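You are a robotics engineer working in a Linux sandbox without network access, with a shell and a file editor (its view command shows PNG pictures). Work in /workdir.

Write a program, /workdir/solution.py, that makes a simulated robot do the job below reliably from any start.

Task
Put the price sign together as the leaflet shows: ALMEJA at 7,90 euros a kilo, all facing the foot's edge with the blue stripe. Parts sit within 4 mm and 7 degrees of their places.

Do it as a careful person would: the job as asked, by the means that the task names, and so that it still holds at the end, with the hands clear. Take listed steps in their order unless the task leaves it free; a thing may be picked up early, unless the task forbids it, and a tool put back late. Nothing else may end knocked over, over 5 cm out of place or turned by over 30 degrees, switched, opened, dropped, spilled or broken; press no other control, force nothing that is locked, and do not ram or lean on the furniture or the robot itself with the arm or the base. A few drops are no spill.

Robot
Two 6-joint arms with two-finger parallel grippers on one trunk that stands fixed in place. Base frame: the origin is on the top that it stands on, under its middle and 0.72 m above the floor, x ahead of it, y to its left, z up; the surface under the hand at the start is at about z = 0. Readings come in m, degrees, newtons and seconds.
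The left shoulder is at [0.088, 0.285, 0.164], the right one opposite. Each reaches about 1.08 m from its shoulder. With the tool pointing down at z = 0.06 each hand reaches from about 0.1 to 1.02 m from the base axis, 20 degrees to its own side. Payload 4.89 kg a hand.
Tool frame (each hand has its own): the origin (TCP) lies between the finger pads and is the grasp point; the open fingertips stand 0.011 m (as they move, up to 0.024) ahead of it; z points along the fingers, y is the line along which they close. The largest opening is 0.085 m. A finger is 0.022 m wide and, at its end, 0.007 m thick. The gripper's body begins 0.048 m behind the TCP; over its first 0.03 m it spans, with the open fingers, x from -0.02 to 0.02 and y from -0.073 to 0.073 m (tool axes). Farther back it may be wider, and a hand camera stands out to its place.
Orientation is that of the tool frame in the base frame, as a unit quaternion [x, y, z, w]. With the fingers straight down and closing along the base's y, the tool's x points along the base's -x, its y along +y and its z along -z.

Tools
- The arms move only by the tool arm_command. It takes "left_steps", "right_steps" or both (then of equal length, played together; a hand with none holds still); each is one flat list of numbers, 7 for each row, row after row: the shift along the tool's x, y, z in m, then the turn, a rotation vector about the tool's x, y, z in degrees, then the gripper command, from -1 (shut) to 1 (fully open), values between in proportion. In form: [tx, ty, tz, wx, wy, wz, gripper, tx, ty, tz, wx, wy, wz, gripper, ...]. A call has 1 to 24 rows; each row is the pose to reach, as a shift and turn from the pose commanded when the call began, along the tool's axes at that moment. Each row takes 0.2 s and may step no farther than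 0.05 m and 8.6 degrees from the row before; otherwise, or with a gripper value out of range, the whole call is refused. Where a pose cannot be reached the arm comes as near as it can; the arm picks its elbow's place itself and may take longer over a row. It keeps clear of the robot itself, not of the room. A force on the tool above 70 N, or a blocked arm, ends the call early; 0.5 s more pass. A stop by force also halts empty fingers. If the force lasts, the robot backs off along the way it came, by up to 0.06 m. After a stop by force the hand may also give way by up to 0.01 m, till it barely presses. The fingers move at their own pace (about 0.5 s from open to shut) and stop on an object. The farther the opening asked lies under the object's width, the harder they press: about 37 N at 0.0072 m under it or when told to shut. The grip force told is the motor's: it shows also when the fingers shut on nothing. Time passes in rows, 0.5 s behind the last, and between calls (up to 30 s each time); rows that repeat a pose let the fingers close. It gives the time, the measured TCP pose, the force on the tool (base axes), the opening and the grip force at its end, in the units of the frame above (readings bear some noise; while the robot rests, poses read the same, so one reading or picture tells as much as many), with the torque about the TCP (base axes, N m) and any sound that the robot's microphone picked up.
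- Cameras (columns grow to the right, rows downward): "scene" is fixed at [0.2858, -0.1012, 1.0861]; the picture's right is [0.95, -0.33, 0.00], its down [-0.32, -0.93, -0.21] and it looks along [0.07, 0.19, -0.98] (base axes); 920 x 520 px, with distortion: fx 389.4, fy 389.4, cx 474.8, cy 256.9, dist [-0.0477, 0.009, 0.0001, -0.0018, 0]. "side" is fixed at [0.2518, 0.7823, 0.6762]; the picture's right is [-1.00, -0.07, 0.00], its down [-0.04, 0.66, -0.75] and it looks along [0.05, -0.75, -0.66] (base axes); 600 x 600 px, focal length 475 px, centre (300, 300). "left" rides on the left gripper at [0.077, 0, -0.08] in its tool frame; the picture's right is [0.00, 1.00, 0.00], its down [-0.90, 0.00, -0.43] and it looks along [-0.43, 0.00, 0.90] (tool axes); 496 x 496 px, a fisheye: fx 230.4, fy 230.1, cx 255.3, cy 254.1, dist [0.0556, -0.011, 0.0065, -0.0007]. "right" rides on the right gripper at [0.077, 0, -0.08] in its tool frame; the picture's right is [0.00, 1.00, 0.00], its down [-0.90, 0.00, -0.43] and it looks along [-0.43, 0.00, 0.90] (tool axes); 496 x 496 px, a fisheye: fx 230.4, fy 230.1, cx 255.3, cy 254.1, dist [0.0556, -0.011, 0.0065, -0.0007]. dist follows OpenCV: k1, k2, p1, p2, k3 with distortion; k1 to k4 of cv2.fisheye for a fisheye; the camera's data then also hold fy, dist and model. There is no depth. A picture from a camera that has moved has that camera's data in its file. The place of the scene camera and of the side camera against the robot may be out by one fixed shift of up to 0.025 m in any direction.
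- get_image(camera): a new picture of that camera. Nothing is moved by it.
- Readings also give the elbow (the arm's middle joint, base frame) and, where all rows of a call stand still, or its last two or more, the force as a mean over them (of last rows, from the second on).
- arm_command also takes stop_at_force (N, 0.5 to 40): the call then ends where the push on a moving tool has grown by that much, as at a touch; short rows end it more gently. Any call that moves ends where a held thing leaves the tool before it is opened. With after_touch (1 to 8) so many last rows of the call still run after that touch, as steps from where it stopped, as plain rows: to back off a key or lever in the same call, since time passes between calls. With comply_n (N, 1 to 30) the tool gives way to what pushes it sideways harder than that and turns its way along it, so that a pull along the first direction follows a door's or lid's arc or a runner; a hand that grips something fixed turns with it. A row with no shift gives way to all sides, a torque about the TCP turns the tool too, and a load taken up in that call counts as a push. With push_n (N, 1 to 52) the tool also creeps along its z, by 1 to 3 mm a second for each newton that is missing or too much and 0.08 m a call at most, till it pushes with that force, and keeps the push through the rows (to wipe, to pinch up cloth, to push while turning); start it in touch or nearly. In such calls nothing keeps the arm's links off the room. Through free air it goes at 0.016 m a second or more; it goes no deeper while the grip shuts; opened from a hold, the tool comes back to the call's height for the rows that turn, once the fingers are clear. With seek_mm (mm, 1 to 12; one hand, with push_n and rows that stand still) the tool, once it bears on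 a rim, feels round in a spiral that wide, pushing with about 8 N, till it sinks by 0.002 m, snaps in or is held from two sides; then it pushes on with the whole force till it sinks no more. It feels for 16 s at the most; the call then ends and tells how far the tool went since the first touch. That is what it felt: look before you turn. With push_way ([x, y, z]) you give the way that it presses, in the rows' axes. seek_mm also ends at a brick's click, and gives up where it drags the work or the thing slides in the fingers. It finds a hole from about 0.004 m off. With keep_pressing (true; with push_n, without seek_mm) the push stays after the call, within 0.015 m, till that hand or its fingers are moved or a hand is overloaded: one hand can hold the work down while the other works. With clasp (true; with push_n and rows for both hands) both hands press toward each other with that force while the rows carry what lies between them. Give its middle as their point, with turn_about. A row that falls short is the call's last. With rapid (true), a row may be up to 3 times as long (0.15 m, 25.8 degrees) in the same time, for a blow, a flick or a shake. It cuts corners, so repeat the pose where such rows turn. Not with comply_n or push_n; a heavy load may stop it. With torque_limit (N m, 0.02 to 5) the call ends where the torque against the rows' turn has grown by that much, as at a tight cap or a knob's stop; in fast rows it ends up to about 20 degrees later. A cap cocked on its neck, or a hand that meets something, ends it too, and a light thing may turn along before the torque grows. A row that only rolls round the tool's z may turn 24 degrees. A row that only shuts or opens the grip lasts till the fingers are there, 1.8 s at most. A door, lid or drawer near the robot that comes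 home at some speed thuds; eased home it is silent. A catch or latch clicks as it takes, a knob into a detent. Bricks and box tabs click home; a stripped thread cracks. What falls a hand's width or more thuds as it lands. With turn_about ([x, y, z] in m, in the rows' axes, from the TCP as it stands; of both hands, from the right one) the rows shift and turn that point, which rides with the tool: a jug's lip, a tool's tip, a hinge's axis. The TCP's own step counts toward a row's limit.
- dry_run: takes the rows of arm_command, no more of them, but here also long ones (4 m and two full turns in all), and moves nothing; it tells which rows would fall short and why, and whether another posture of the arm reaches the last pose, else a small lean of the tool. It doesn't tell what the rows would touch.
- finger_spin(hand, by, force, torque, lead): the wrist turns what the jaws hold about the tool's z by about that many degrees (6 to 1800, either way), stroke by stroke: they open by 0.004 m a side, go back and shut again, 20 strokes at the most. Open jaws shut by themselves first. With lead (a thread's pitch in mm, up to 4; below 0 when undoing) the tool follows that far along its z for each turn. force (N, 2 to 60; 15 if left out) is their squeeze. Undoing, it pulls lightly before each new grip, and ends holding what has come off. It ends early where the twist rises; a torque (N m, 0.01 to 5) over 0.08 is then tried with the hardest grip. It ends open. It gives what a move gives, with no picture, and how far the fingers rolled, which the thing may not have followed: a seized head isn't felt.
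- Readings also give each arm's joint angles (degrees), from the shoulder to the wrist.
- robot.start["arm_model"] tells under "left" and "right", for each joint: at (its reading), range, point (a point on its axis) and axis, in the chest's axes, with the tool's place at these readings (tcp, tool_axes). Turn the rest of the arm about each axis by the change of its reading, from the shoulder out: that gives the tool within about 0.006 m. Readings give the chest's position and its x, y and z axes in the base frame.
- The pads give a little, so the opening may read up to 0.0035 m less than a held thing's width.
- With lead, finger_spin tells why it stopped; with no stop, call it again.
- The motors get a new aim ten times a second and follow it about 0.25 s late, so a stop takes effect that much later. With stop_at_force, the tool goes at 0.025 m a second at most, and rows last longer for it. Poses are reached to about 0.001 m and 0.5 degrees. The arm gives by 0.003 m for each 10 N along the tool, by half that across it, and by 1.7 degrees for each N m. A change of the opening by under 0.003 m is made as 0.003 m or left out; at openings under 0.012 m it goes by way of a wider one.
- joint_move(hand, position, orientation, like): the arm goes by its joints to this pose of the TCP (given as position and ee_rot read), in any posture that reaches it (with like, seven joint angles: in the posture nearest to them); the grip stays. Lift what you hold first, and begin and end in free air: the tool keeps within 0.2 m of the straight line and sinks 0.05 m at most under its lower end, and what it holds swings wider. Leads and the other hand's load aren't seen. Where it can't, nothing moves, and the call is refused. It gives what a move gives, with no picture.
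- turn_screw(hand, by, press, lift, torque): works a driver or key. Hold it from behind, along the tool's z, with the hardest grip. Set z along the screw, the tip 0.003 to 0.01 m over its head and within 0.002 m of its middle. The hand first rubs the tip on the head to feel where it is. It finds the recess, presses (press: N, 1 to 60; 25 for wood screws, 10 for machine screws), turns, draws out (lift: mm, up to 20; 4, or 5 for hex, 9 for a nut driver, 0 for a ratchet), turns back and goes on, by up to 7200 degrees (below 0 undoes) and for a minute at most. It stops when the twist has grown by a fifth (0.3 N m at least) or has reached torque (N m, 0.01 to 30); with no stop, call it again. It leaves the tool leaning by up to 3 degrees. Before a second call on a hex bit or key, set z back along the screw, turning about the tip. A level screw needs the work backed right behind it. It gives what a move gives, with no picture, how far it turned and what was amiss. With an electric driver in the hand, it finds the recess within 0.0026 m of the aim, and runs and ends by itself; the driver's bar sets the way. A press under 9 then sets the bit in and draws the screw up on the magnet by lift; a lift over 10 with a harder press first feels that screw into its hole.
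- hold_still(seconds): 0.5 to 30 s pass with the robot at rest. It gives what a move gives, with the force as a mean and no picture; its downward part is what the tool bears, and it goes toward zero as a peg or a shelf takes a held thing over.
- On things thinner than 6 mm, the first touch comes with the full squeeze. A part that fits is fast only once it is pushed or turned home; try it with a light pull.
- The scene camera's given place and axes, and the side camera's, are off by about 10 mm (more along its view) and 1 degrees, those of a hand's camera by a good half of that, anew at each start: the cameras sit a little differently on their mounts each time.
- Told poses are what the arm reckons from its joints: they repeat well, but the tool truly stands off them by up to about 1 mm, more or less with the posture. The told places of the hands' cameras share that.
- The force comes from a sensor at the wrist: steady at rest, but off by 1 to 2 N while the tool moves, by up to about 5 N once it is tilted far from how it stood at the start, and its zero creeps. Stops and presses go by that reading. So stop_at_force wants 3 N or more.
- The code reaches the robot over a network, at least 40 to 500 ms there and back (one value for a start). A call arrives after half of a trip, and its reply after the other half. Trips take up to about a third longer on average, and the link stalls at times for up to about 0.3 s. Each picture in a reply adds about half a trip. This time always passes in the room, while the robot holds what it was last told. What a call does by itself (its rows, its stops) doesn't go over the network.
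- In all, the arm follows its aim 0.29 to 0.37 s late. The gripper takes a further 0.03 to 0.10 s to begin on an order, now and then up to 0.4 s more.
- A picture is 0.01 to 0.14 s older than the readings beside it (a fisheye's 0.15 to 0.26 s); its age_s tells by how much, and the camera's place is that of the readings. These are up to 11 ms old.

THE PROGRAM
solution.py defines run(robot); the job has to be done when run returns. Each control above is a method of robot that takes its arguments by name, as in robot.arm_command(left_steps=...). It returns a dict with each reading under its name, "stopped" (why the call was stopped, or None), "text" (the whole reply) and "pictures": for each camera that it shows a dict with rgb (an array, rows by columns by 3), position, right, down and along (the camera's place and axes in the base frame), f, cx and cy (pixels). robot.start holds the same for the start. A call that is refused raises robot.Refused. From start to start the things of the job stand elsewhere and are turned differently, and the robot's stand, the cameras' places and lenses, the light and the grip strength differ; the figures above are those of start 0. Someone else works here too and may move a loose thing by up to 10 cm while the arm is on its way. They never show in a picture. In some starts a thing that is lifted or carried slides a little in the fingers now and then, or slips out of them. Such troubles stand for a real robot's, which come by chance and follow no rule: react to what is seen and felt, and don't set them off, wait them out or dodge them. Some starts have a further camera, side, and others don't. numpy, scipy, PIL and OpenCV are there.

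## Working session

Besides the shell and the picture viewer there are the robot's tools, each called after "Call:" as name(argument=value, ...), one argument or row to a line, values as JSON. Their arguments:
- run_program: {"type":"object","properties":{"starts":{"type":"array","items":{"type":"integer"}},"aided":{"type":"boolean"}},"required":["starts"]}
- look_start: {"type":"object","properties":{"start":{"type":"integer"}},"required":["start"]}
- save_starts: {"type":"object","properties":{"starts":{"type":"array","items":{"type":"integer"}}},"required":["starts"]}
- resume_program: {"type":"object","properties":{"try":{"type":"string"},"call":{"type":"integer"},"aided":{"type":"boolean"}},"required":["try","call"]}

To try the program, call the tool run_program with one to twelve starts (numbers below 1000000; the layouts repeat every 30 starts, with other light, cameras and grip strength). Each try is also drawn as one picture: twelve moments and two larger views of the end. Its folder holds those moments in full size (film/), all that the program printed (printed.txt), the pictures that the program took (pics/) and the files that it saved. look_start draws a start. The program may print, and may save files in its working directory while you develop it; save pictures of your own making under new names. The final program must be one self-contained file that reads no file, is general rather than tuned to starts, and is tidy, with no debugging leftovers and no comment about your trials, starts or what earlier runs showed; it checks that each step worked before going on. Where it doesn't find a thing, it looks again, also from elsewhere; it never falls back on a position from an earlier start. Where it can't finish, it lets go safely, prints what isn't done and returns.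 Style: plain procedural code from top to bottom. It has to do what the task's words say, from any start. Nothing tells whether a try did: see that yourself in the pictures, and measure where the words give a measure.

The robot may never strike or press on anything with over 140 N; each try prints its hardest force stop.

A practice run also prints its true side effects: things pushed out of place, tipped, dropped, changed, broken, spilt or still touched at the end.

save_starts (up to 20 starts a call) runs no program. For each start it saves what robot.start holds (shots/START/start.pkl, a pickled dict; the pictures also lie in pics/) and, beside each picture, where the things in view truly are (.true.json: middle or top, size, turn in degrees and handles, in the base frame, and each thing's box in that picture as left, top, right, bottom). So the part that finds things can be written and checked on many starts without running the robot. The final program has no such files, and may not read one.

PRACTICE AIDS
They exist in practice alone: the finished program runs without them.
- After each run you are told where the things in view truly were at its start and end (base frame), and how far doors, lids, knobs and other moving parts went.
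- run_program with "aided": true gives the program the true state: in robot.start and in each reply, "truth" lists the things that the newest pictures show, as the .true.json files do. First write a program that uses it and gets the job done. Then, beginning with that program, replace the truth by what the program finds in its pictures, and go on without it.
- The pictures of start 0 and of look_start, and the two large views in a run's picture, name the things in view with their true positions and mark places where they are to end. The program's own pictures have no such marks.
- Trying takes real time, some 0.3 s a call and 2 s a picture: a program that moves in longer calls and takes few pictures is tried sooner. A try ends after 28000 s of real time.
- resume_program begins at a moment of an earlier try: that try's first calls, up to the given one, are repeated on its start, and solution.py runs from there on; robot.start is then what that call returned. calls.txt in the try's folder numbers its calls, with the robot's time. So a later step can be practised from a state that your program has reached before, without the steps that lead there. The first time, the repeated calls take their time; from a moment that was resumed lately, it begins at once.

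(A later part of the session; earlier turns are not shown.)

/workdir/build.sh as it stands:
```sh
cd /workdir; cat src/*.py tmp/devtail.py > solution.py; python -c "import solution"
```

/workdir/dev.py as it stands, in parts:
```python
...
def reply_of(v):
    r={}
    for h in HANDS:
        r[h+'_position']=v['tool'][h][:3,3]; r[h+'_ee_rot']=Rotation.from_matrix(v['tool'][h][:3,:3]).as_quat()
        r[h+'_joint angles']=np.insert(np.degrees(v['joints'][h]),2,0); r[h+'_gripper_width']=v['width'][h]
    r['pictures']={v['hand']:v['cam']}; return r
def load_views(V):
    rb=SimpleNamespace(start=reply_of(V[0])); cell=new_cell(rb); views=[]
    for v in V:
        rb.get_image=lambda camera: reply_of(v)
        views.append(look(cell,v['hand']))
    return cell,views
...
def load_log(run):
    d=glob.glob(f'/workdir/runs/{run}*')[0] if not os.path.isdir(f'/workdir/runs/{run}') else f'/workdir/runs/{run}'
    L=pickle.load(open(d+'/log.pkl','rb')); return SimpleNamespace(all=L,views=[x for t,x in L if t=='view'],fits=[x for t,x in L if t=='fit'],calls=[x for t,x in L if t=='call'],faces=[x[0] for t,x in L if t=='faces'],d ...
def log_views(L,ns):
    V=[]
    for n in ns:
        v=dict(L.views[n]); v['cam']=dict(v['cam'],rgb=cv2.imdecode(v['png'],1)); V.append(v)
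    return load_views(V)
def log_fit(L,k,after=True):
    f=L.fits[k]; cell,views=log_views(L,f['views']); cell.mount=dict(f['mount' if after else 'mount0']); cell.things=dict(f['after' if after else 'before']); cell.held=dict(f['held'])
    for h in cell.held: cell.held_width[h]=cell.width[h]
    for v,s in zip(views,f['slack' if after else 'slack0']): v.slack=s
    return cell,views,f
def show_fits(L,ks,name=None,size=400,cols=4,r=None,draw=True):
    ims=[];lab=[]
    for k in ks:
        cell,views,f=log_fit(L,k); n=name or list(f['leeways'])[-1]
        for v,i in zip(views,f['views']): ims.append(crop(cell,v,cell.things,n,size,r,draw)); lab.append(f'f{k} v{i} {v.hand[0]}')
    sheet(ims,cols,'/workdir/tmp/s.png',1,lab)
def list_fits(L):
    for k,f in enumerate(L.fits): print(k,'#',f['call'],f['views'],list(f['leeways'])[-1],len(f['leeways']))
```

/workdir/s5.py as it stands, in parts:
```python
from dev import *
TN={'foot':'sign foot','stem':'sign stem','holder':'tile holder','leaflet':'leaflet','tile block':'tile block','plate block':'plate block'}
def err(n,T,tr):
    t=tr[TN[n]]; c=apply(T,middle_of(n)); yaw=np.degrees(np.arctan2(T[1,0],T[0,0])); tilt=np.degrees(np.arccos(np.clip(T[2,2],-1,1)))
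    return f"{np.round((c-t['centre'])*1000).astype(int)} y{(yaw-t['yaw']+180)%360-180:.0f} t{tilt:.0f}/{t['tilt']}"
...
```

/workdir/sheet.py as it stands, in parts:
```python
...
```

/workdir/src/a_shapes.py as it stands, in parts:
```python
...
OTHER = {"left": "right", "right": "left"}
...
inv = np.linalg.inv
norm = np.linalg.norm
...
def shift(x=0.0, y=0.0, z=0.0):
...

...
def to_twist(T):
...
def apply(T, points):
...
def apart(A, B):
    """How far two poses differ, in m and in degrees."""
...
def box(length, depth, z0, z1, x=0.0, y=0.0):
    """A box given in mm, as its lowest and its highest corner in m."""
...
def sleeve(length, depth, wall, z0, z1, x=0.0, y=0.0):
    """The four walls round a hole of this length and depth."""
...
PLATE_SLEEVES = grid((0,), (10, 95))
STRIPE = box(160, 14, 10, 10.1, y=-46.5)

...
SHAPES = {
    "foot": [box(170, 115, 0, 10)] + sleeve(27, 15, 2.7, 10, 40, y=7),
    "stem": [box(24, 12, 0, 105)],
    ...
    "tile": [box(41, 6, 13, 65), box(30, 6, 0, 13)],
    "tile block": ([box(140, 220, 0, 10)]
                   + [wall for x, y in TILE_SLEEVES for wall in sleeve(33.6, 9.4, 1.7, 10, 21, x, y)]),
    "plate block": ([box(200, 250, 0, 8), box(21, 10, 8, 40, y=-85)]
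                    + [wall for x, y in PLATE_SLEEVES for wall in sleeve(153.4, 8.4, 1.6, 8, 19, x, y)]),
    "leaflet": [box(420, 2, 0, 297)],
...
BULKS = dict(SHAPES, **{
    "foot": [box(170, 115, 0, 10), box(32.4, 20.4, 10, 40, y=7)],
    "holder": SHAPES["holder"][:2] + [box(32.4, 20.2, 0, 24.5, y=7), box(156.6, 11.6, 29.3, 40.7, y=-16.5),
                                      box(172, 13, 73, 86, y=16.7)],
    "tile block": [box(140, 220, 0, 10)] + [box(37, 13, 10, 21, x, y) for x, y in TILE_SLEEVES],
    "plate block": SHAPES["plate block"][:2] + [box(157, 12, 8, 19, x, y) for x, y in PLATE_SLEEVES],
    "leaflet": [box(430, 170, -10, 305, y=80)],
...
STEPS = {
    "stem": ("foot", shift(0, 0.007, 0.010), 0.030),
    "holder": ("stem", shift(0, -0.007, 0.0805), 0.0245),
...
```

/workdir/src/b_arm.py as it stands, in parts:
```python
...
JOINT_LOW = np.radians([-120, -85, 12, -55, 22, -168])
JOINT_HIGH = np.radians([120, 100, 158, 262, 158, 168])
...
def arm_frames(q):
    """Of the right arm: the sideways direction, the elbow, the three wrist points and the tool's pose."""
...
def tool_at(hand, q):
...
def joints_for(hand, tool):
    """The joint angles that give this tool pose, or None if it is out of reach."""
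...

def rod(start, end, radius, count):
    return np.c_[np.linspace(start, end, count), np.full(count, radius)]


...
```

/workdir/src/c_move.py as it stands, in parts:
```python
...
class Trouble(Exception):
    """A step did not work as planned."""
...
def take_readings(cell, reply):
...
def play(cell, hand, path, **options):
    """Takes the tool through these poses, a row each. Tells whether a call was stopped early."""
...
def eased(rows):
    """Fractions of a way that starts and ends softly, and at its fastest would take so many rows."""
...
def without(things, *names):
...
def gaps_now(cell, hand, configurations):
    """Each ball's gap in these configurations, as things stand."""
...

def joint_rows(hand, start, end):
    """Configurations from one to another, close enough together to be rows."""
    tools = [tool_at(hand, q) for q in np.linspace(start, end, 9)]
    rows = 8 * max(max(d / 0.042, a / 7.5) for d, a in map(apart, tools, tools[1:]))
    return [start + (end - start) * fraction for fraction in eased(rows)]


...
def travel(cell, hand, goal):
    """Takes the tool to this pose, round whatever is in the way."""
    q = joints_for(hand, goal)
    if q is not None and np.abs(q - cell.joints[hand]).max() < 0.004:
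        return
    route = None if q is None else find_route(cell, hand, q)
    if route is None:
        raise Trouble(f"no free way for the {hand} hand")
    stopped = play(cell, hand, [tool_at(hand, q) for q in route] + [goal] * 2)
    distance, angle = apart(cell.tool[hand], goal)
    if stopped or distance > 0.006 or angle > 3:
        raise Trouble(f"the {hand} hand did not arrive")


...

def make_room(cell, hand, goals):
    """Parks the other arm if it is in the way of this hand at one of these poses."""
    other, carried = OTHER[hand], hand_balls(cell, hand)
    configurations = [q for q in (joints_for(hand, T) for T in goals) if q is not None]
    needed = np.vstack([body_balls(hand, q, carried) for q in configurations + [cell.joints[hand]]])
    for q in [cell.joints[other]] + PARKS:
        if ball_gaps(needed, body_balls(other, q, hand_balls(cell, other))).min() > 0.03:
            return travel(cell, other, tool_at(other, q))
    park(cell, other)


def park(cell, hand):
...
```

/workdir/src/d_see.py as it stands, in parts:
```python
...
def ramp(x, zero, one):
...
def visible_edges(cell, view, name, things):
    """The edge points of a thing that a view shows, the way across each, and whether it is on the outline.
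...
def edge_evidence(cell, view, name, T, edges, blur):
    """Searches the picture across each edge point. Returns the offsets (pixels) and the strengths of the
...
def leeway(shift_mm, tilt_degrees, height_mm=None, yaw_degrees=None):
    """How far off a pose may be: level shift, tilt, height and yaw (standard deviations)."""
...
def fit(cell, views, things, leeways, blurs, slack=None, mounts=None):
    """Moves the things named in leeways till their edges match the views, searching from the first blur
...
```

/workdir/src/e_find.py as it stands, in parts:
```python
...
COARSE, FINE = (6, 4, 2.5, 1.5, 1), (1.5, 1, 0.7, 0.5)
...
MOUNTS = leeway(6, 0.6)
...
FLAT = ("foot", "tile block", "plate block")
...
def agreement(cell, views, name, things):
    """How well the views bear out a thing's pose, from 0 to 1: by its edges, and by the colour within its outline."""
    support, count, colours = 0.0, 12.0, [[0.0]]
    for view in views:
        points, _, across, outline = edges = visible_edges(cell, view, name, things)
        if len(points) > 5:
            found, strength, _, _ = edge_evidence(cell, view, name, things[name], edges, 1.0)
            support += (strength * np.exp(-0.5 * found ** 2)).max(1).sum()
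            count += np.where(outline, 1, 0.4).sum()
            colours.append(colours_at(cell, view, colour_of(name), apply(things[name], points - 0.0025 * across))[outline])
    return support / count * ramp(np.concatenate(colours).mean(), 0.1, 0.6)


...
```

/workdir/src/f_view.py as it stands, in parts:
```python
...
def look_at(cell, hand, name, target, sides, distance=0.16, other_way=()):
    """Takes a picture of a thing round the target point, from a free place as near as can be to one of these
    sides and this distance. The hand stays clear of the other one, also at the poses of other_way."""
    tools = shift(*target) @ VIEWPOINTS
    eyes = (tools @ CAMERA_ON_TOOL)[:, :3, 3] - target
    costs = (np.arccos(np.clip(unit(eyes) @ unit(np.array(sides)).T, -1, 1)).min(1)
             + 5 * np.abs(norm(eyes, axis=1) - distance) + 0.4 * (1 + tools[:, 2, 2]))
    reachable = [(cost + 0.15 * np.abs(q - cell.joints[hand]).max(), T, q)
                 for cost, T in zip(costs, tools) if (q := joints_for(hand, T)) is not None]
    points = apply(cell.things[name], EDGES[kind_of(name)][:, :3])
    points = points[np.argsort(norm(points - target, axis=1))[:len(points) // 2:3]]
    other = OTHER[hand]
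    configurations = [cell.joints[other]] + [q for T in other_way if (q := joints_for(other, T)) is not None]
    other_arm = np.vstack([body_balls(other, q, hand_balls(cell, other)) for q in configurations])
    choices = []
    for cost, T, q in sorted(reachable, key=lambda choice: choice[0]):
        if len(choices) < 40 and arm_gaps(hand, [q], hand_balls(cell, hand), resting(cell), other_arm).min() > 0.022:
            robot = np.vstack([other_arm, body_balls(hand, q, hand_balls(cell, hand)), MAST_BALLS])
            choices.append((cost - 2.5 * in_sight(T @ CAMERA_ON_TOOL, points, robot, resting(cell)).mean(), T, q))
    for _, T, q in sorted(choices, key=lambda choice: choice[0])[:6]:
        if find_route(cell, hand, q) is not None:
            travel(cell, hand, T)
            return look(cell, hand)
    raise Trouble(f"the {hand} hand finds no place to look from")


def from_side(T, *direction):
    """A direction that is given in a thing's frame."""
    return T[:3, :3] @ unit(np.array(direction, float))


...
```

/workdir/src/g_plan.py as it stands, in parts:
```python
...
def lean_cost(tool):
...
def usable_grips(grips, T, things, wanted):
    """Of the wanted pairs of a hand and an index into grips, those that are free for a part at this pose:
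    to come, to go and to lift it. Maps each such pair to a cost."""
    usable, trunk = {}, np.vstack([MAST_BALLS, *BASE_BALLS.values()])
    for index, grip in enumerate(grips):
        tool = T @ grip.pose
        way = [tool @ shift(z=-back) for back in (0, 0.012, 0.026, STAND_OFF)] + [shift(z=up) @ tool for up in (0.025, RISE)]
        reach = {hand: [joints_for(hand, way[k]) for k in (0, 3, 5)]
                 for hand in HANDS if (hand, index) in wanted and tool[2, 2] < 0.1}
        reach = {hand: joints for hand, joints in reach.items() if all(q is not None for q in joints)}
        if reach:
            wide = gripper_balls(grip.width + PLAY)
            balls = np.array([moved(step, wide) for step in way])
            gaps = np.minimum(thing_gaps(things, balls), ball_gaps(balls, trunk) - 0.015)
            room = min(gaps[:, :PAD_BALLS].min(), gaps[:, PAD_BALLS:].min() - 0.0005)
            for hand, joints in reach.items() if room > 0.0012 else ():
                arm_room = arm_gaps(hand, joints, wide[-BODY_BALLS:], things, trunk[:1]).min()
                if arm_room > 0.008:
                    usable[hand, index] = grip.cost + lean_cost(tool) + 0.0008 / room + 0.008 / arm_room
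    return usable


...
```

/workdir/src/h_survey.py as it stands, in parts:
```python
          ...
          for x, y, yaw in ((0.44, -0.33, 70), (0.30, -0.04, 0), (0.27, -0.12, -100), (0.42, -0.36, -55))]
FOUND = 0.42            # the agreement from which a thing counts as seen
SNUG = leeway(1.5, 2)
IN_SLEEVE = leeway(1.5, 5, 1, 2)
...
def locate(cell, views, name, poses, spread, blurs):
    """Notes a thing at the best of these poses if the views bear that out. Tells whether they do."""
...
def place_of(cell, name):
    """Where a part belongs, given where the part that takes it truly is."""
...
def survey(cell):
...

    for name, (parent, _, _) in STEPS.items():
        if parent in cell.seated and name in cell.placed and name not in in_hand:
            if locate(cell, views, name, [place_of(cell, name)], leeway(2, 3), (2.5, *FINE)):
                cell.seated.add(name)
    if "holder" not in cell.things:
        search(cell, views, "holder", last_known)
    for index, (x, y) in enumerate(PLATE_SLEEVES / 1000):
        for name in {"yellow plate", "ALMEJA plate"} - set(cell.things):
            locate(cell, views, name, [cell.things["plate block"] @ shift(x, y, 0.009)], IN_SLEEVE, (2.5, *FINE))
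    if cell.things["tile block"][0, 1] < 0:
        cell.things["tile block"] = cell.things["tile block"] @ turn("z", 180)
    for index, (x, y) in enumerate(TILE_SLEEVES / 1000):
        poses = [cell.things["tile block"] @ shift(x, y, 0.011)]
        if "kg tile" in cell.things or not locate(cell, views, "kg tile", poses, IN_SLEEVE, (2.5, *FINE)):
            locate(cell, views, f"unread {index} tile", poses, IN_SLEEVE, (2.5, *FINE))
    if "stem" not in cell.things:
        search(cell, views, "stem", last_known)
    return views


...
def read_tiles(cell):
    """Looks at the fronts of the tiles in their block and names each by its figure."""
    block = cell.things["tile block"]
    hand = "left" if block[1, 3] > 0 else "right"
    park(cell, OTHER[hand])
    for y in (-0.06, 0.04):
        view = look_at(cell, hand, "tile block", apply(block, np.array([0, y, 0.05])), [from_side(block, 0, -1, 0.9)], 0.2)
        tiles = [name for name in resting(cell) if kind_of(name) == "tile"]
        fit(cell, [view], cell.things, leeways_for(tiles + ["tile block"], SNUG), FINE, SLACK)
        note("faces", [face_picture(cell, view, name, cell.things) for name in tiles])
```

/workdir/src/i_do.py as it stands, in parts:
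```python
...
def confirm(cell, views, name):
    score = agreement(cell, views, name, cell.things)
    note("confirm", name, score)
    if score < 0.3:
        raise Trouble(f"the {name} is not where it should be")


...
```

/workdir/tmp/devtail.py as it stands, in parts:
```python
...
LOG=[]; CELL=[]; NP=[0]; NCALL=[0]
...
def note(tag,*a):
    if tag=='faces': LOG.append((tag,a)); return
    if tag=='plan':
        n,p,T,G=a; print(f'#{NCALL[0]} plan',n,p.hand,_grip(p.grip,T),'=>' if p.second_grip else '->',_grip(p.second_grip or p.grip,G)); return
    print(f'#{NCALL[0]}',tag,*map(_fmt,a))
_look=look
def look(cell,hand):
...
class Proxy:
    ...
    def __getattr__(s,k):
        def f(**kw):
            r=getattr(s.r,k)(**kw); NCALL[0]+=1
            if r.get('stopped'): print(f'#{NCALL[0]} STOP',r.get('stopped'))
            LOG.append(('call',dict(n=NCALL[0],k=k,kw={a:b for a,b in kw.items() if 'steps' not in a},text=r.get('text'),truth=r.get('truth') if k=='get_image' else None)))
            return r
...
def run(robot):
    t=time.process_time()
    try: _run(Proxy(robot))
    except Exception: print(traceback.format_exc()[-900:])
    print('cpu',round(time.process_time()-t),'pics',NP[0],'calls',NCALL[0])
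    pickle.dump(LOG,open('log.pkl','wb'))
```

View /workdir/tmp/s.png

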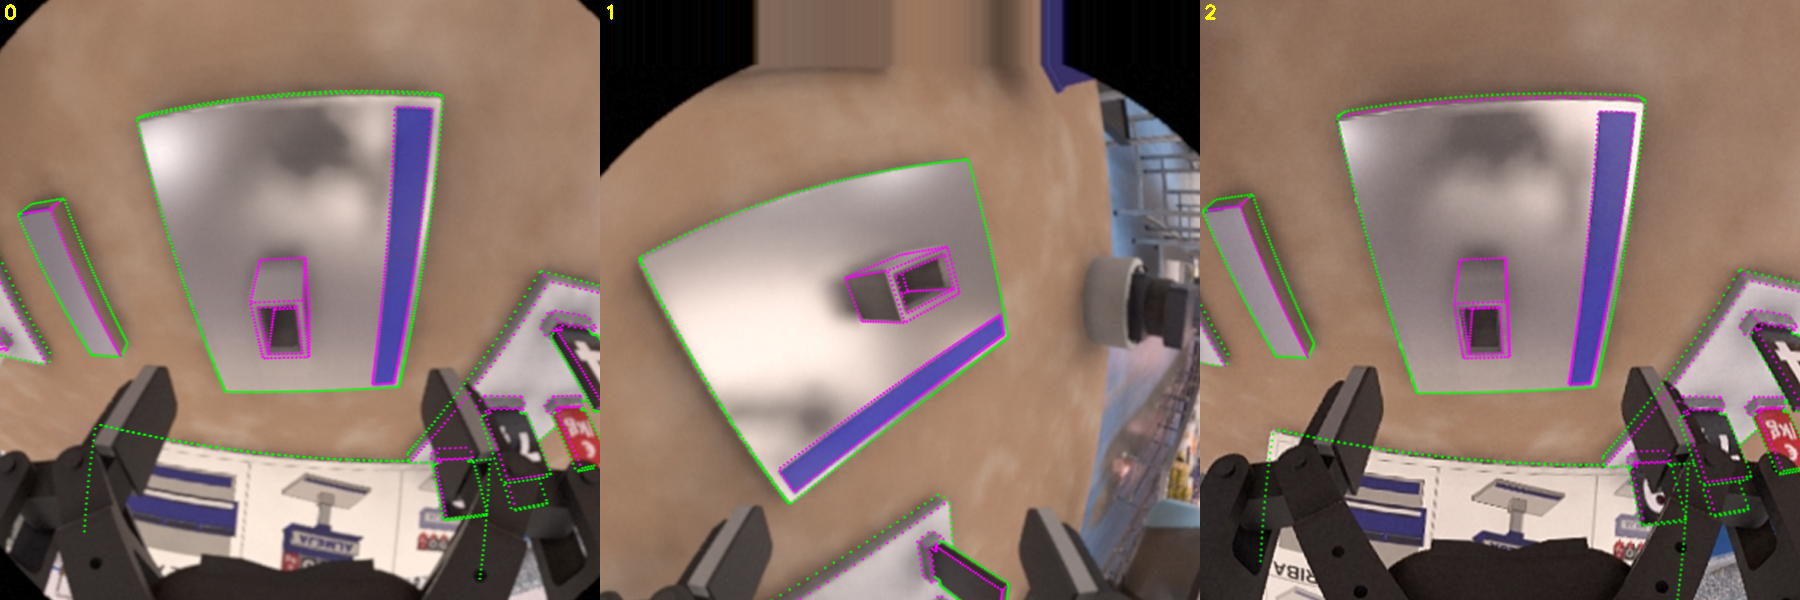

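```bash
cd /workdir && sed -i "s/        rb.get_image=lambda camera: reply_of(v)/        rb.get_image=lambda camera: reply_of(v); take_readings(cell,reply_of(v))/" dev.py && cat >> dev.py <<'E'
def edge_report(items,name,minn=25):
    """items: list of (cell,view,things)"""
    G={}
    for cell,v,things in items:
        e=visible_edges(cell,v,name,things)
        if len(e[0])<6: continue
        f,s,bt,_=edge_evidence(cell,v,name,things[name],e,1.2)
        for p,a,fi,si,j in zip(e[0],e[1],f,s,bt[:,:3]):
            ax=int(np.argmax(a)); k=tuple(['xyz'[ax]]+[round(p[i]*1000,1) for i in range(3) if i!=ax])
            G.setdefault(k,[]).append((fi,si,np.delete(j,ax)))
    for k in sorted(G):
        F,S,J=map(np.array,zip(*G[k])); d=np.zeros(2)
        if len(F)<minn: continue
        for b in (1.2,1,0.8,0.6,0.5,0.5):
            c=S*np.exp(-0.5*((F-(J@d)[:,None])/b)**2); w=1/(c.sum(1)+0.08)
            A=J.T@(J*(w*c.sum(1))[:,None])+np.eye(2)*1e6; d=np.linalg.solve(A,J.T@(w*(c*F).sum(1)))
        sd=np.sqrt(np.diag(np.linalg.inv(A)))*1000
        if sd.max()<0.35: print('  ',k[0],k[1:],'->',np.round(np.array(k[1:])+d*1000,1),'sd',sd.round(2),len(F))
E
cat > s10.py <<'E'
from s5 import *
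L=load_log('009')
cell,views,f=log_fit(L,1)
_,more=log_views(L,[12,13,14]); views+=more
names=without(cell.things,'leaflet')
for v in views: v.slack=np.eye(4)
for k in range(2): fit(cell,views,cell.things,{n:leeway(5,0.01,5,3) if n in FLAT else leeway(5,5) for n in names},(2.5,1.5,1,0.7,0.5,0.5),None,MOUNTS)
print([np.round(to_twist(m)*1000,1) for m in cell.mount.values()])
print({n:round(cell.things[n][2,3]*1000,1) for n in names})
for n in FLAT+('stem','unread 4 tile'):
    print(n); edge_report([(cell,v,cell.things) for v in views],n)
E
OMP_NUM_THREADS=1 python s10.py 2>&1 | sed 's/np.float64//g'
```

```text
[array([ 5.3,  2.3,  7.3, 11.3,  5.5, -5.6]), array([-3.5, -0.8, -6.9, -1.9,  6.7, -3. ])]
{'foot': (2.0), 'tile block': (2.1), 'plate block': (1.6), 'holder': (10.8), 'yellow plate': (10.5), 'unread 0 tile': (12.0), 'kg tile': (11.6), 'unread 2 tile': (11.9), 'unread 3 tile': (12.4), 'unread 4 tile': (11.3), 'unread 5 tile': (12.0), 'stem': (6.1)}
foot
   x ((-57.5), (10.0)) -> [-57.1   8.8] sd [0.06 0.12] 580
   x ((-53.5), (10.1)) -> [-53.3  10.8] sd [0.07 0.14] 526
   x ((-39.5), (10.1)) -> [-39.5  10.7] sd [0.06 0.13] 521
   x ((-3.2), (40.0)) -> [-2.6 38.5] sd [0.15 0.23] 117
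   x ((-0.5), (40.0)) -> [ 0.3 39.6] sd [0.1  0.23] 102
   x ((14.5), (40.0)) -> [15.4 39.1] sd [0.09 0.21] 100
   x ((17.2), (40.0)) -> [15.7 39.2] sd [0.11 0.22] 115
   x ((57.5), (10.0)) -> [57.1  9.7] sd [0.05 0.11] 582
   y ((-85.0), (10.0)) -> [-84.   10.9] sd [0.06 0.12] 420
   y ((-16.2), (40.0)) -> [-16.3  38.9] sd [0.15 0.19] 86
   y ((-13.5), (40.0)) -> [-13.6  39.3] sd [0.15 0.18] 52
   y ((13.5), (40.0)) -> [13.4 39.2] sd [0.15 0.18] 51
   y ((16.2), (40.0)) -> [14.8 40.4] sd [0.2  0.23] 84
   y ((80.0), (10.1)) -> [79.9 11.1] sd [0.17 0.3 ] 46
   y ((85.0), (10.0)) -> [84.  10.6] sd [0.06 0.11] 365
   z ((-16.2), (-3.2)) -> [-15.9  -2.5] sd [0.34 0.21] 99
   z ((-16.2), (17.2)) -> [-15.1  18. ] sd [0.31 0.17] 45
   z ((16.2), (17.2)) -> [16.6 18.2] sd [0.33 0.16] 96
tile block
   x ((-110.0), (10.0)) -> [-110.1    9.3] sd [0.09 0.24] 203
   x ((-6.4), (21.0)) -> [-5.2 20.9] sd [0.24 0.34] 114
   y ((-70.0), (10.0)) -> [-69.6  10.1] sd [0.14 0.25] 232
   y ((70.0), (0.0)) -> [69.1  0.2] sd [0.23 0.32] 235
   y ((70.0), (10.0)) -> [69.8  9.5] sd [0.09 0.15] 327
plate block
   x ((14.2), (19.0)) -> [14.6 18.6] sd [0.28 0.34] 105
   x ((15.8), (19.0)) -> [15.2 19. ] sd [0.28 0.34] 106
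   x ((125.0), (8.0)) -> [124.7   7.9] sd [0.13 0.29] 195
   y ((-100.0), (8.0)) -> [-99.6   7.7] sd [0.18 0.21] 235
   y ((100.0), (8.0)) -> [99.4  8.9] sd [0.22 0.33] 184
stem
   x ((6.0), (0.0)) -> [5.6 0. ] sd [0.24 0.16] 68
   x ((6.0), (105.0)) -> [  5.7 105. ] sd [0.22 0.13] 70
   z ((-12.0), (6.0)) -> [-12.4   5.7] sd [0.09 0.15] 286
   z ((12.0), (6.0)) -> [12.1  6.1] sd [0.08 0.14] 320
unread 4 tile
   z ((-20.5), (-3.0)) -> [-20.2  -2.7] sd [0.13 0.31] 92
   z ((-20.5), (3.0)) -> [-20.2   3.2] sd [0.13 0.24] 76
   z ((20.5), (-3.0)) -> [20.1 -2.7] sd [0.16 0.14] 110
   z ((20.5), (3.0)) -> [19.7  2.6] sd [0.34 0.15] 75
```

```bash
cd /workdir && python - <<'E'
p='/workdir/src/a_shapes.py'; s=open(p).read()
s=s.replace("STRIPE = box(160, 14, 10, 10.1, y=-46.5)","STRIPE = box(160, 14, 12.4, 12.5, y=-46.5)")
s=s.replace('"foot": [box(170, 115, 0, 10)] + sleeve(27, 15, 2.7, 10, 40, y=7)','"foot": [box(169.4, 114.6, 0, 12)] + sleeve(27, 15, 2.7, 12, 40.3, y=7.5)')
s=s.replace("box(140, 220, 0, 10)","box(140, 220, 0, 12)").replace("sleeve(33.6, 9.4, 1.7, 10, 21, x, y)","sleeve(33.6, 9.4, 1.7, 12, 22, x, y)")
s=s.replace("box(200, 250, 0, 8), box(21, 10, 8, 40, y=-85)","box(200, 250, 0, 10), box(21, 10, 10, 40, y=-85)").replace("sleeve(153.4, 8.4, 1.6, 8, 19, x, y)","sleeve(153.4, 8.4, 1.6, 10, 20, x, y)")
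s=s.replace("[box(170, 115, 0, 10), box(32.4, 20.4, 10, 40, y=7)]","[box(170, 115, 0, 12), box(32.4, 20.4, 12, 40.3, y=7.5)]").replace("box(37, 13, 10, 21, x, y)","box(37, 13, 12, 22, x, y)").replace("box(157, 12, 8, 19, x, y)","box(157, 12, 10, 20, x, y)")
s=s.replace('shift(0, 0.007, 0.010), 0.030','shift(0, 0.0075, 0.012), 0.0283')
open(p,'w').write(s)
p='/workdir/src/h_survey.py'; s=open(p).read()
s=s.replace("shift(x, y, 0.009)","shift(x, y, 0.010)").replace("shift(x, y, 0.011)","shift(x, y, 0.012)")
open(p,'w').write(s)
E
cat > s11.py <<'E'
from dev import *
L=load_log('009')
cell,views,f=log_fit(L,5)
v=L.views[18]; take_readings(cell,reply_of(dict(v,cam=None)))
hand='left'; name='stem'
way=[cell.tool[hand]@shift(z=-0.045),shift(z=0.04)@cell.tool[hand],shift(z=-0.034)@cell.tool[hand]]
mouth=apply(place_of(cell,name),np.array([0,0,.015]))
print('left',np.degrees(cell.joints['left']).round(),cell.tool['left'][:3,3].round(3),cell.tool['left'][:3,2].round(2)); print('right',np.degrees(cell.joints['right']).round(),cell.tool['right'][:3,3].round(3))
_f=find_route
def find_route(c,h,q):
    t=time.time(); r=_f(c,h,q); print(np.degrees(q).round(),tool_at(h,q)[:3,3].round(3),r and len(r),round(time.time()-t,1)); return None
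import dev; dev.find_route=find_route
try: look_at(cell,'right','foot',mouth,[from_side(cell.things['foot'],0.6,y,0.7) for y in(-1,1)],0.18,way)
except Trouble as e: print(e)
E
OMP_NUM_THREADS=1 python s11.py
```

```text
left [ 56.  59.  50.  33. 108.  -4.] [ 0.307 -0.06   0.107] [-0.25  0.94 -0.24]
right [37. 35. 71. 66. 95. 80.] [ 0.425 -0.002  0.153]
[ 67.  33. 155. 237. 129. -78.] [ 0.226 -0.077  0.081] None 0.4
[ 55. -32. 150. 146. 102.  22.] [ 0.174 -0.114  0.173] None 0.6
[ 23. -53. 155. 129.  77. -24.] [ 0.207 -0.153  0.173] None 0.6
[ 78.  22. 152. 215. 136. 146.] [ 0.179 -0.054  0.11 ] None 0.5
[ 84.  30. 158. 228. 135. -97.] [ 0.134 -0.078  0.08 ] None 0.4
[37. 35. 71. 66. 95. 80.] [ 0.426 -0.005  0.153] 2 0.0
the right hand finds no place to look from
```

```bash
cd /workdir && python - <<'E'
p='/workdir/src/c_move.py'; s=open(p).read()
i=s.index("def joint_rows"); j=s.index("def make_room")
s=s[:i]+'''def rows_between(hand, start, end):
    """How many rows it takes at full pace to go from one configuration straight to another."""
    tools = [tool_at(hand, q) for q in np.linspace(start, end, 9)]
    return 8 * max(max(distance / 0.042, angle / 7.5) for distance, angle in map(apart, tools, tools[1:]))


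PARKS = [np.radians([swing, -10, 100, 90, 90, 0]) for swing in (-20, -55, -90)]


def find_route(cell, hand, goal):
    """The corners of a free way in joint space from here to the goal configuration, or None."""
    start = cell.joints[hand]
    needed = np.minimum(0.02, gaps_now(cell, hand, [start, goal]).min(0) - 0.002)

    def free(a, b):
        way = np.linspace(a, b, 4 + 2 * int(rows_between(hand, a, b)))
        return all(np.all(gaps_now(cell, hand, way[k::4]) > needed) for k in (2, 0, 1, 3))

    def raised(q, height):
        T = tool_at(hand, q)
        higher = joints_for(hand, shift(z=height - T[2, 3]) @ T) if T[2, 3] < height - 0.01 else None
        return [] if higher is None else [higher]

    near = apart(tool_at(hand, start), tool_at(hand, goal))[0] < 0.1
    for height in [0] * int(near) + [0.2, 0.28, 0.36]:
        corners = [start, *raised(start, height), *raised(goal, height), goal]
        if all(map(free, corners, corners[1:])):
            return corners

    # Grow a tree of ways from either end, till both reach the same configuration.
    vias = [via for q in (start, goal) for height in (0.2, 0.3, 0.4) for via in raised(q, height)] + PARKS
    vias += [centre + cell.random.normal(0, spread, 6) for spread in np.linspace(0.15, 0.7, 50)
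             for centre in (start, goal, (start + goal) / 2)]
    trees = [[start]], [[goal]]
    for via in np.clip(vias, JOINT_LOW + 0.02, JOINT_HIGH - 0.02):
        x, _, z = tool_at(hand, via)[:3, 3]
        if x > 0.05 and z < 0.65 and np.all(gaps_now(cell, hand, [via]) > needed):
            ways = []
            for tree in trees:
                nearest = sorted(tree, key=lambda way: norm(way[-1] - via) + 0.4 * len(way))[:2]
                ways += itertools.islice((way + [via] for way in nearest if free(way[-1], via)), 1)
                tree += [way for way in ways[-1:] if way[0] is tree[0][0]]
            if len(ways) == 2:
                return ways[0] + ways[1][-2::-1]
    return None


def follow(cell, hand, corners):
    """Takes the arm along a route."""
    path = [tool_at(hand, a + (b - a) * fraction) for a, b in zip(corners, corners[1:])
            for fraction in eased(rows_between(hand, a, b))]
    stopped = play(cell, hand, path + path[-1:] * 2)
    distance, angle = apart(cell.tool[hand], path[-1])
    if stopped or distance > 0.006 or angle > 3:
        raise Trouble(f"the {hand} hand did not arrive")


def try_travel(cell, hand, goal):
    """Takes the tool to this pose, round whatever is in the way. Tells whether there is a way."""
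    q = joints_for(hand, goal)
    if q is not None and np.abs(q - cell.joints[hand]).max() < 0.004:
        return True
    route = None if q is None else find_route(cell, hand, q)
    if route is not None:
        follow(cell, hand, route)
    return route is not None


def travel(cell, hand, goal):
    if not try_travel(cell, hand, goal):
        raise Trouble(f"there is no free way for the {hand} hand")


'''+s[j:]
s=s.replace('''    q = joints_for(hand, goal)
    if q is not None and find_route(cell, hand, q) is None:
        park(cell, OTHER[hand])
    travel(cell, hand, goal)
''','''    if not try_travel(cell, hand, goal):
        park(cell, OTHER[hand])
        travel(cell, hand, goal)
''')
open(p,'w').write(s)

p='/workdir/src/f_view.py'; s=open(p).read()
i=s.index("    for _, T, q in sorted(choices"); j=s.index("def from_side")
s=s[:i]+'''    for _, T in sorted(choices, key=lambda choice: choice[0])[:24:3]:
        if try_travel(cell, hand, T):
            break
    return look(cell, hand)


'''+s[j:]
s=s.replace(".mean(), T, q))",".mean(), T))").replace("cost + 0.15 * np.abs(q - cell.joints[hand]).max()","cost + 0.15 * np.abs(q - cell.joints[hand]).max() + strain(hand, q)")
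open(p,'w').write(s)

p='/workdir/src/b_arm.py'; s=open(p).read()
s=s.replace('''def rod(''','''def strain(hand, q):
    """A cost for a posture that is near a joint's limit, or has the wrist over on the other arm's side."""
    margins = np.minimum(q - JOINT_LOW, JOINT_HIGH - q)
    return np.maximum(0.3 - margins, 0).sum() + 2 * max(arm_frames(q)[4][1], 0)


def rod(''').replace("def strain(hand, q)","def strain(q)")
open(p,'w').write(s)
p='/workdir/src/f_view.py'; s=open(p).read(); s=s.replace("strain(hand, q)","strain(q)"); open(p,'w').write(s)
p='/workdir/src/g_plan.py'; s=open(p).read()
s=s.replace("grip.cost + lean_cost(tool) + 0.0008","grip.cost + lean_cost(tool) + strain(joints[0]) + 0.0008")
open(p,'w').write(s)
p='/workdir/src/h_survey.py'; s=open(p).read()
s=s.replace("for y in (-0.06, 0.04):","for y in (-0.06,):").replace("FOUND = 0.42 ","FOUND = 0.35 ")
s=s.replace('for name in {"yellow plate", "ALMEJA plate"} - set(cell.things):\n            locate(cell, views, name, [cell.things["plate block"] @ shift(x, y, 0.010)], IN_SLEEVE, (2.5, *FINE))','''for name in ("yellow plate", "ALMEJA plate"):
            if name not in cell.things and locate(cell, views, name, [cell.things["plate block"] @ shift(x, y, 0.010)], IN_SLEEVE, (2.5, *FINE)):
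                break''')
open(p,'w').write(s)
E
sed -i "s/    if tag=='faces'/    if tag=='locate' and len(a[0].split())>1 and 'ALM' not in a[0]: return\n    if tag=='faces'/" tmp/devtail.py; sh build.sh
```

```text
(no output)
```

Call:
run_program(
  starts=[4],
  aided=true,
)

```text
start 4: the program ran to its end; ended at 210 s after 80 calls; force stops 0; side effects: ps holder is still touched; picture: runs/010_start4/film.png
truly, at the start (base frame, m): sign foot middle [0.301, -0.032, 0.02], turned -167.0 degrees; sign stem middle [0.326, -0.159, 0.006], turned -79.0 degrees; tile holder middle [0.202, -0.247, 0.053], turned -44.0 degrees; clam name plate middle [0.388, -0.316, 0.033], turned -85.0 degrees; seven tile middle [0.382, 0.134, 0.044], turned -89.0 degrees; nine tile middle [0.467, 0.135, 0.044], turned -89.0 degrees; zero tile middle [0.296, 0.207, 0.044], turned -89.0 degrees; kilo tile middle [0.381, 0.208, 0.044], turned -89.0 degrees; leaflet middle [0.605, 0.003, 0.133], turned -90.0 degrees; two tile middle [0.466, 0.209, 0.044], turned -89.0 degrees; mussel name plate middle [0.304, -0.324, 0.033], turned -85.0 degrees; plate block middle [0.294, -0.325, 0.02], turned -85.0 degrees; tile block middle [0.381, 0.171, 0.011], turned -89.0 degrees
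truly, at the end (base frame, m): sign foot middle [0.301, -0.032, 0.02], turned -167.0 degrees; sign stem middle [0.302, -0.039, 0.065], turned 13.0 degrees; tile holder middle [0.3, -0.032, 0.206], turned -167.0 degrees; clam name plate middle [0.388, -0.316, 0.033], turned -85.0 degrees; seven tile middle [0.382, 0.134, 0.044], turned -89.0 degrees; nine tile middle [0.467, 0.135, 0.044], turned -89.0 degrees; zero tile middle [0.296, 0.207, 0.044], turned -89.0 degrees; kilo tile middle [0.381, 0.208, 0.044], turned -89.0 degrees; four tile middle [0.297, 0.133, 0.044], turned -89.0 degrees; tile block middle [0.381, 0.171, 0.011], turned -89.0 degrees; two tile middle [0.466, 0.209, 0.044], turned -89.0 degrees; leaflet middle [0.605, 0.003, 0.133], turned -90.0 degrees; mussel name plate middle [0.304, -0.324, 0.033], turned -85.0 degrees; plate block middle [0.294, -0.325, 0.02], turned -85.0 degrees
#21 locate foot 0.7467 5
#21 locate leaflet 0.6909 4
#21 locate holder 0.6762 24
#21 locate ALMEJA plate 0.3979 1
#21 locate stem 0.6552 10
#39 plan stem right w24 at[ 0  2 52] lean45 -> w24 at[ 0  2 52] lean45
#42 confirm stem 0.7472
#45 closed stem 0.0007228 0.024 0.024
#53 confirm stem 0.4049
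#53 confirm foot 0.568
#53 high stem [0.9, -0.2, 71.1, 1.6, -0.2, -0.1]
#59 confirm stem 0.4188
#59 confirm foot 0.5588
#59 low stem [-0.2, 1.1, 33.8, 0.9, -0.2, 0.6]
#61 STOP stopped in row 18 (right hand): the force on the tool changed by as much as was asked; the commanded pose now lies on the row's line, as far along as the tool got
#61 in stem 0.003861 [-0.4, -0.3, 0.9, -0.3, 0.1, 0.1]
#65 confirm stem 0.4121
#65 confirm foot 0.3696
#65 done stem [0.3, -0.8, 1.6, -0.1, -0.2, 0.3]
#65 plan holder right w13 at[ 0 17 60] lean0 -> w13 at[ 0 17 60] lean0
#68 confirm holder 0.7321
#71 closed holder 0.0003627 0.0128 0.013
#80 confirm holder 0.6571
#80 confirm stem 0.2386
Traceback (most recent call last):
  File "solution.py", line 1267, in run
    try: _run(Proxy(robot))
         ~~~~^^^^^^^^^^^^^^
  File "solution.py", line 1223, in run
    assemble(cell, name)
    ~~~~~~~~^^^^^^^^^^^^
  File "solution.py", line 1211, in assemble
    put_in(cell, hand, name)
    ~~~~~~^^^^^^^^^^^^^^^^^^
  File "solution.py", line 1183, in put_in
    measure(views, IN_HAND, (6, 4, 2.5, *FINE))
    ~~~~~~~^^^^^^^^^^^^^^^^^^^^^^^^^^^^^^^^^^^^
  File "solution.py", line 1176, in measure
    confirm(cell, views, parent)
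    ~~~~~~~^^^^^^^^^^^^^^^^^^^^^
  File "solution.py", line 1093, in confirm
    raise Trouble(f"the {name} is not where it should be")
<run_path>.Trouble: the stem is not where it should be

cpu 22 pics 24 calls 80
```

```bash
cd /workdir && cat > s9.py <<'E'
from dev import *
L=load_log('010'); list_fits(L)
for c in L.calls[59:63]: print(c['n'],c['k'],c['kw'],c['text'][:900] if c['n']==61 else [l for l in c['text'].split('\n') if 'ound' in l or 'right_wrist' in l])
show_fits(L,[5,6,8],'stem',380,4)
E
python s9.py
```

```text
0 # 21 [0, 1, 2, 3, 4, 5, 6, 7] plate block 3
1 # 36 [0, 1, 2, 3, 4, 5, 6, 7, 8, 9, 10, 11] stem 13
2 # 39 [12] tile block 7
3 # 42 [13] stem 1
4 # 53 [14, 15] stem 2
5 # 59 [16, 17, 18] stem 2
6 # 65 [19, 20] stem 2
7 # 68 [21] holder 1
8 # 80 [22, 23] holder 3
60 arm_command {} ['right_wrist_force: [1.2, -0.5, 0.2]']
61 arm_command {'stop_at_force': 4} clock: 166.0
left_position: [0.2655, 0.0052, 0.1097]
left_ee_rot: [0.408, 0.877, -0.106, 0.232]
left_wrist_force: [-0.3, -1.0, -1.7]
left_ft_torque: [0.03, -0.1, 0.11]
left_gripper_width: 0.0852
left_grip_force: 0.0
left_joint angles: [45.8, 0.7, 0.0, 143.5, 173.7, 88.1, -3.7]
left_elbow: [0.059, 0.4108, 0.589]
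right_position: [0.3068, -0.0578, 0.0822]
right_ee_rot: [0.716, -0.569, -0.315, -0.254]
right_wrist_force: [2.0, -0.1, 2.6]
right_ft_torque: [-0.25, 0.11, 0.17]
right_gripper_width: 0.024
right_grip_force: 27.9
right_joint angles: [10.2, 2.3, 0.0, 147.4, 147.1, 42.4, -94.0]
right_elbow: [0.0759, -0.4101, 0.5889]
right joints allow a turn about the tool's z of: [270.0, -80.0]
chest position: [-0.0, -0.0, 0.1638]
chest axes: [[1.0, 0.0, 0.0], [0.0, 1.0, 0.0], [0.0, 0.0, 1.0]]
stopped in row 18 (right hand): the force on the tool changed by as much as was asked; the commanded pose no
62 arm_command {} ['right_wrist_force: [1.8, -0.4, 2.3]']
63 arm_command {} ['right_wrist_force: [1.5, 0.2, 1.4]']
```

View /workdir/tmp/s.png

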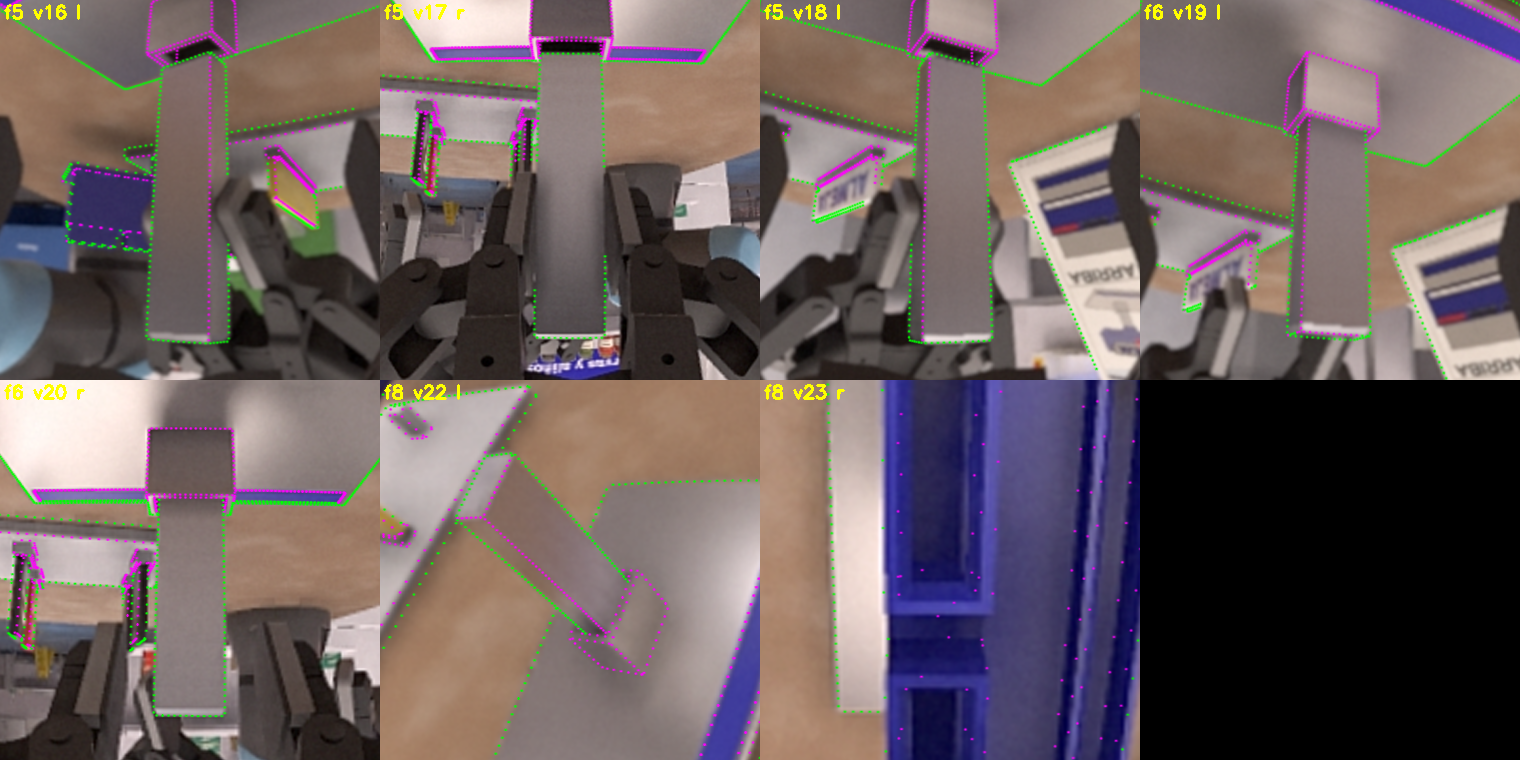

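```bash
cd /workdir && python - <<'E'
p='/workdir/src/e_find.py'; s=open(p).read()
s=s.replace("    return support / count * ramp(np.concatenate(colours).mean(), 0.1, 0.6)","    mirrors_the_table = name == \"stem\"\n    return support / count * (1 if mirrors_the_table else ramp(np.concatenate(colours).mean(), 0.1, 0.6))")
open(p,'w').write(s)
p='/workdir/src/i_do.py'; s=open(p).read()
s=s.replace("if score < 0.3:","if score < 0.18:")
s=s.replace('''    score = agreement(cell, views, name, cell.things)
    note("confirm", name, score)
''','''    score = agreement(cell, views, name, cell.things)
    note("confirm", name, score)
''')
open(p,'w').write(s)
p='/workdir/tmp/devtail.py'; s=open(p).read()
s=s.replace("    print(f'#{NCALL[0]}',tag,*map(_fmt,a))","    if tag in('confirm','locate'): PEND.append(f'{a[0]}:{a[1]:.2f}'); return\n    print(f'#{NCALL[0]}',tag,*map(_fmt,a),*PEND); PEND.clear()").replace("LOG=[];","PEND=[]; LOG=[];")
s=s.replace("STOP',r.get('stopped'))","STOP',r.get('stopped')[:70])").replace("if r.get('stopped'): print","if r.get('stopped') and 'as was asked' not in r['stopped']: print")
s=s.replace("print(traceback.format_exc()[-900:])","print(*PEND); print(traceback.format_exc()[-500:])")
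s=s.replace("            return r\n","            for l in (r.get('text') or '').split('\\n'):\n                if any(w in l for w in('ound','lick','hud','heard')): print(f'#{NCALL[0]} SOUND',l[:100])\n            return r\n")
open(p,'w').write(s)
E
sh build.sh
```

```text
(no output)
```

Call:
run_program(
  starts=[4],
  aided=true,
)

```text
start 4: the program ran to its end; ended at 549 s after 229 calls; force stops 0; side effects: none; picture: runs/011_start4/film.png
truly, at the start (base frame, m): sign foot middle [0.301, -0.032, 0.02], turned -167.0 degrees; sign stem middle [0.326, -0.159, 0.006], turned -79.0 degrees; tile holder middle [0.202, -0.247, 0.053], turned -44.0 degrees; clam name plate middle [0.388, -0.316, 0.033], turned -85.0 degrees; seven tile middle [0.382, 0.134, 0.044], turned -89.0 degrees; nine tile middle [0.467, 0.135, 0.044], turned -89.0 degrees; zero tile middle [0.296, 0.207, 0.044], turned -89.0 degrees; kilo tile middle [0.381, 0.208, 0.044], turned -89.0 degrees; leaflet middle [0.605, 0.003, 0.133], turned -90.0 degrees; two tile middle [0.466, 0.209, 0.044], turned -89.0 degrees; mussel name plate middle [0.304, -0.324, 0.033], turned -85.0 degrees; plate block middle [0.294, -0.325, 0.02], turned -85.0 degrees; tile block middle [0.381, 0.171, 0.011], turned -89.0 degrees
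truly, at the end (base frame, m): sign foot middle [0.301, -0.032, 0.02], turned -167.0 degrees; sign stem middle [0.302, -0.039, 0.065], turned 13.0 degrees; tile holder middle [0.301, -0.032, 0.136], turned -167.0 degrees; clam name plate middle [0.296, -0.016, 0.146], turned -167.0 degrees; seven tile middle [0.37, -0.033, 0.199], turned -166.0 degrees; nine tile middle [0.326, -0.043, 0.199], turned -166.0 degrees; zero tile middle [0.283, -0.053, 0.199], turned -166.0 degrees; kilo tile middle [0.239, -0.064, 0.199], turned -166.0 degrees; two tile middle [0.466, 0.209, 0.044], turned -89.0 degrees; mussel name plate middle [0.304, -0.324, 0.033], turned -85.0 degrees; plate block middle [0.294, -0.325, 0.02], turned -85.0 degrees; tile block middle [0.381, 0.171, 0.011], turned -89.0 degrees
holder right w13 at[ 0 17 60] lean0 -> w13 at[ 0 17 60] lean0
#70 closed holder 0.0007266 0.0128 0.013 holder:0.75
#79 high holder [3.3, 4.6, 71.4, -2.7, 0.6, -0.2] holder:0.67 stem:0.21
#87 low holder [-1.1, -2.2, 28.9, 2.6, -0.9, 0.8] holder:0.69 stem:0.22
#89 in holder 0.003059 [-0.3, 0.1, 0.1, -0.1, -0.0, -0.3]
#93 done holder [-0.0, 0.2, 0.8, -0.3, 0.1, -0.4] holder:0.67 stem:0.18
#93 plan ALMEJA plate right w6 at[ 0  0 25] lean0 -> w6 at[ 0  0 25] lean0
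#100 closed ALMEJA plate 0.000568 0.006 0.006 ALMEJA plate:0.48
#109 high ALMEJA plate [0.4, -0.1, 70.1, -0.9, 0.2, -0.1] ALMEJA plate:0.78 holder:0.60
#116 low ALMEJA plate [-0.3, 1.3, 17.4, 1.3, -0.2, -0.3] ALMEJA plate:0.82 holder:0.65
#118 in ALMEJA plate 0.003058 [0.0, -0.7, -0.1, 0.2, -0.1, 0.2]
#122 done ALMEJA plate [0.4, -1.1, 1.1, -0.6, -0.1, 0.0] ALMEJA plate:0.90 holder:0.65
#122 plan 7 tile left w6 at[ 0  0 18] lean0 -> w6 at[ 0  0 18] lean0
#130 closed 7 tile 0.0003189 0.006 0.006 7 tile:0.59
#136 high 7 tile [-0.5, -2.3, 73.8, -0.2, -0.5, -1.0] 7 tile:0.43 holder:0.62
#142 low 7 tile [1.1, 0.5, 18.2, 1.0, -0.6, 0.1] 7 tile:0.54 holder:0.60
#144 in 7 tile 0.003711 [-0.6, -0.2, 0.7, 0.0, -0.0, 0.1]
#148 done 7 tile [0.3, 0.9, 1.3, 0.5, 0.1, 0.4] 7 tile:0.58 holder:0.59
#148 plan 9 tile left w6 at[ 0  0 18] lean0 -> w6 at[ 0  0 18] lean0
#156 closed 9 tile 0.0002221 0.006 0.006 9 tile:0.43
#163 high 9 tile [0.1, -0.5, 72.8, 0.3, -0.3, 0.2] 9 tile:0.51 holder:0.61
#169 low 9 tile [0.1, -0.1, 18.3, -0.6, -0.3, -0.3] 9 tile:0.49 holder:0.63
#171 in 9 tile 0.0042 [-0.1, -0.3, 1.2, 0.2, 0.1, 0.1]
#175 done 9 tile [-0.3, 0.4, 1.1, 0.4, -0.3, -0.9] 9 tile:0.45 holder:0.55
#175 plan 0 tile left w6 at[ 0  0 44] lean1 -> w6 at[ 0  0 44] lean0
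#182 closed 0 tile 0.0003459 0.006 0.006 0 tile:0.47
#189 high 0 tile [0.8, -1.2, 72.7, 0.7, 0.7, 0.2] 0 tile:0.56 holder:0.57
#195 low 0 tile [-0.6, -0.5, 18.1, -0.4, -0.5, -0.5] 0 tile:0.56 holder:0.59
#197 in 0 tile 0.004619 [0.3, 0.8, 1.6, 0.4, 0.1, -0.0]
#201 done 0 tile [0.1, 0.8, 1.7, 0.2, -0.1, -0.3] 0 tile:0.69 holder:0.61
#201 plan kg tile left w6 at[ 0  0 18] lean1 -> w6 at[ 0  0 18] lean0
#207 closed kg tile 0.0006732 0.006 0.006 kg tile:0.63
#214 high kg tile [1.1, -0.6, 72.7, -0.8, -2.2, -0.5] kg tile:0.70 holder:0.60
#220 low kg tile [-0.7, -0.4, 17.9, 0.0, 0.4, -0.3] kg tile:0.73 holder:0.58
#222 in kg tile 0.003355 [0.8, 0.1, 0.3, 0.3, -0.3, 0.1]
#226 done kg tile [0.4, 0.6, 1.0, 0.3, 0.4, 0.4] kg tile:0.80 holder:0.57
cpu 51 pics 69 calls 229
```

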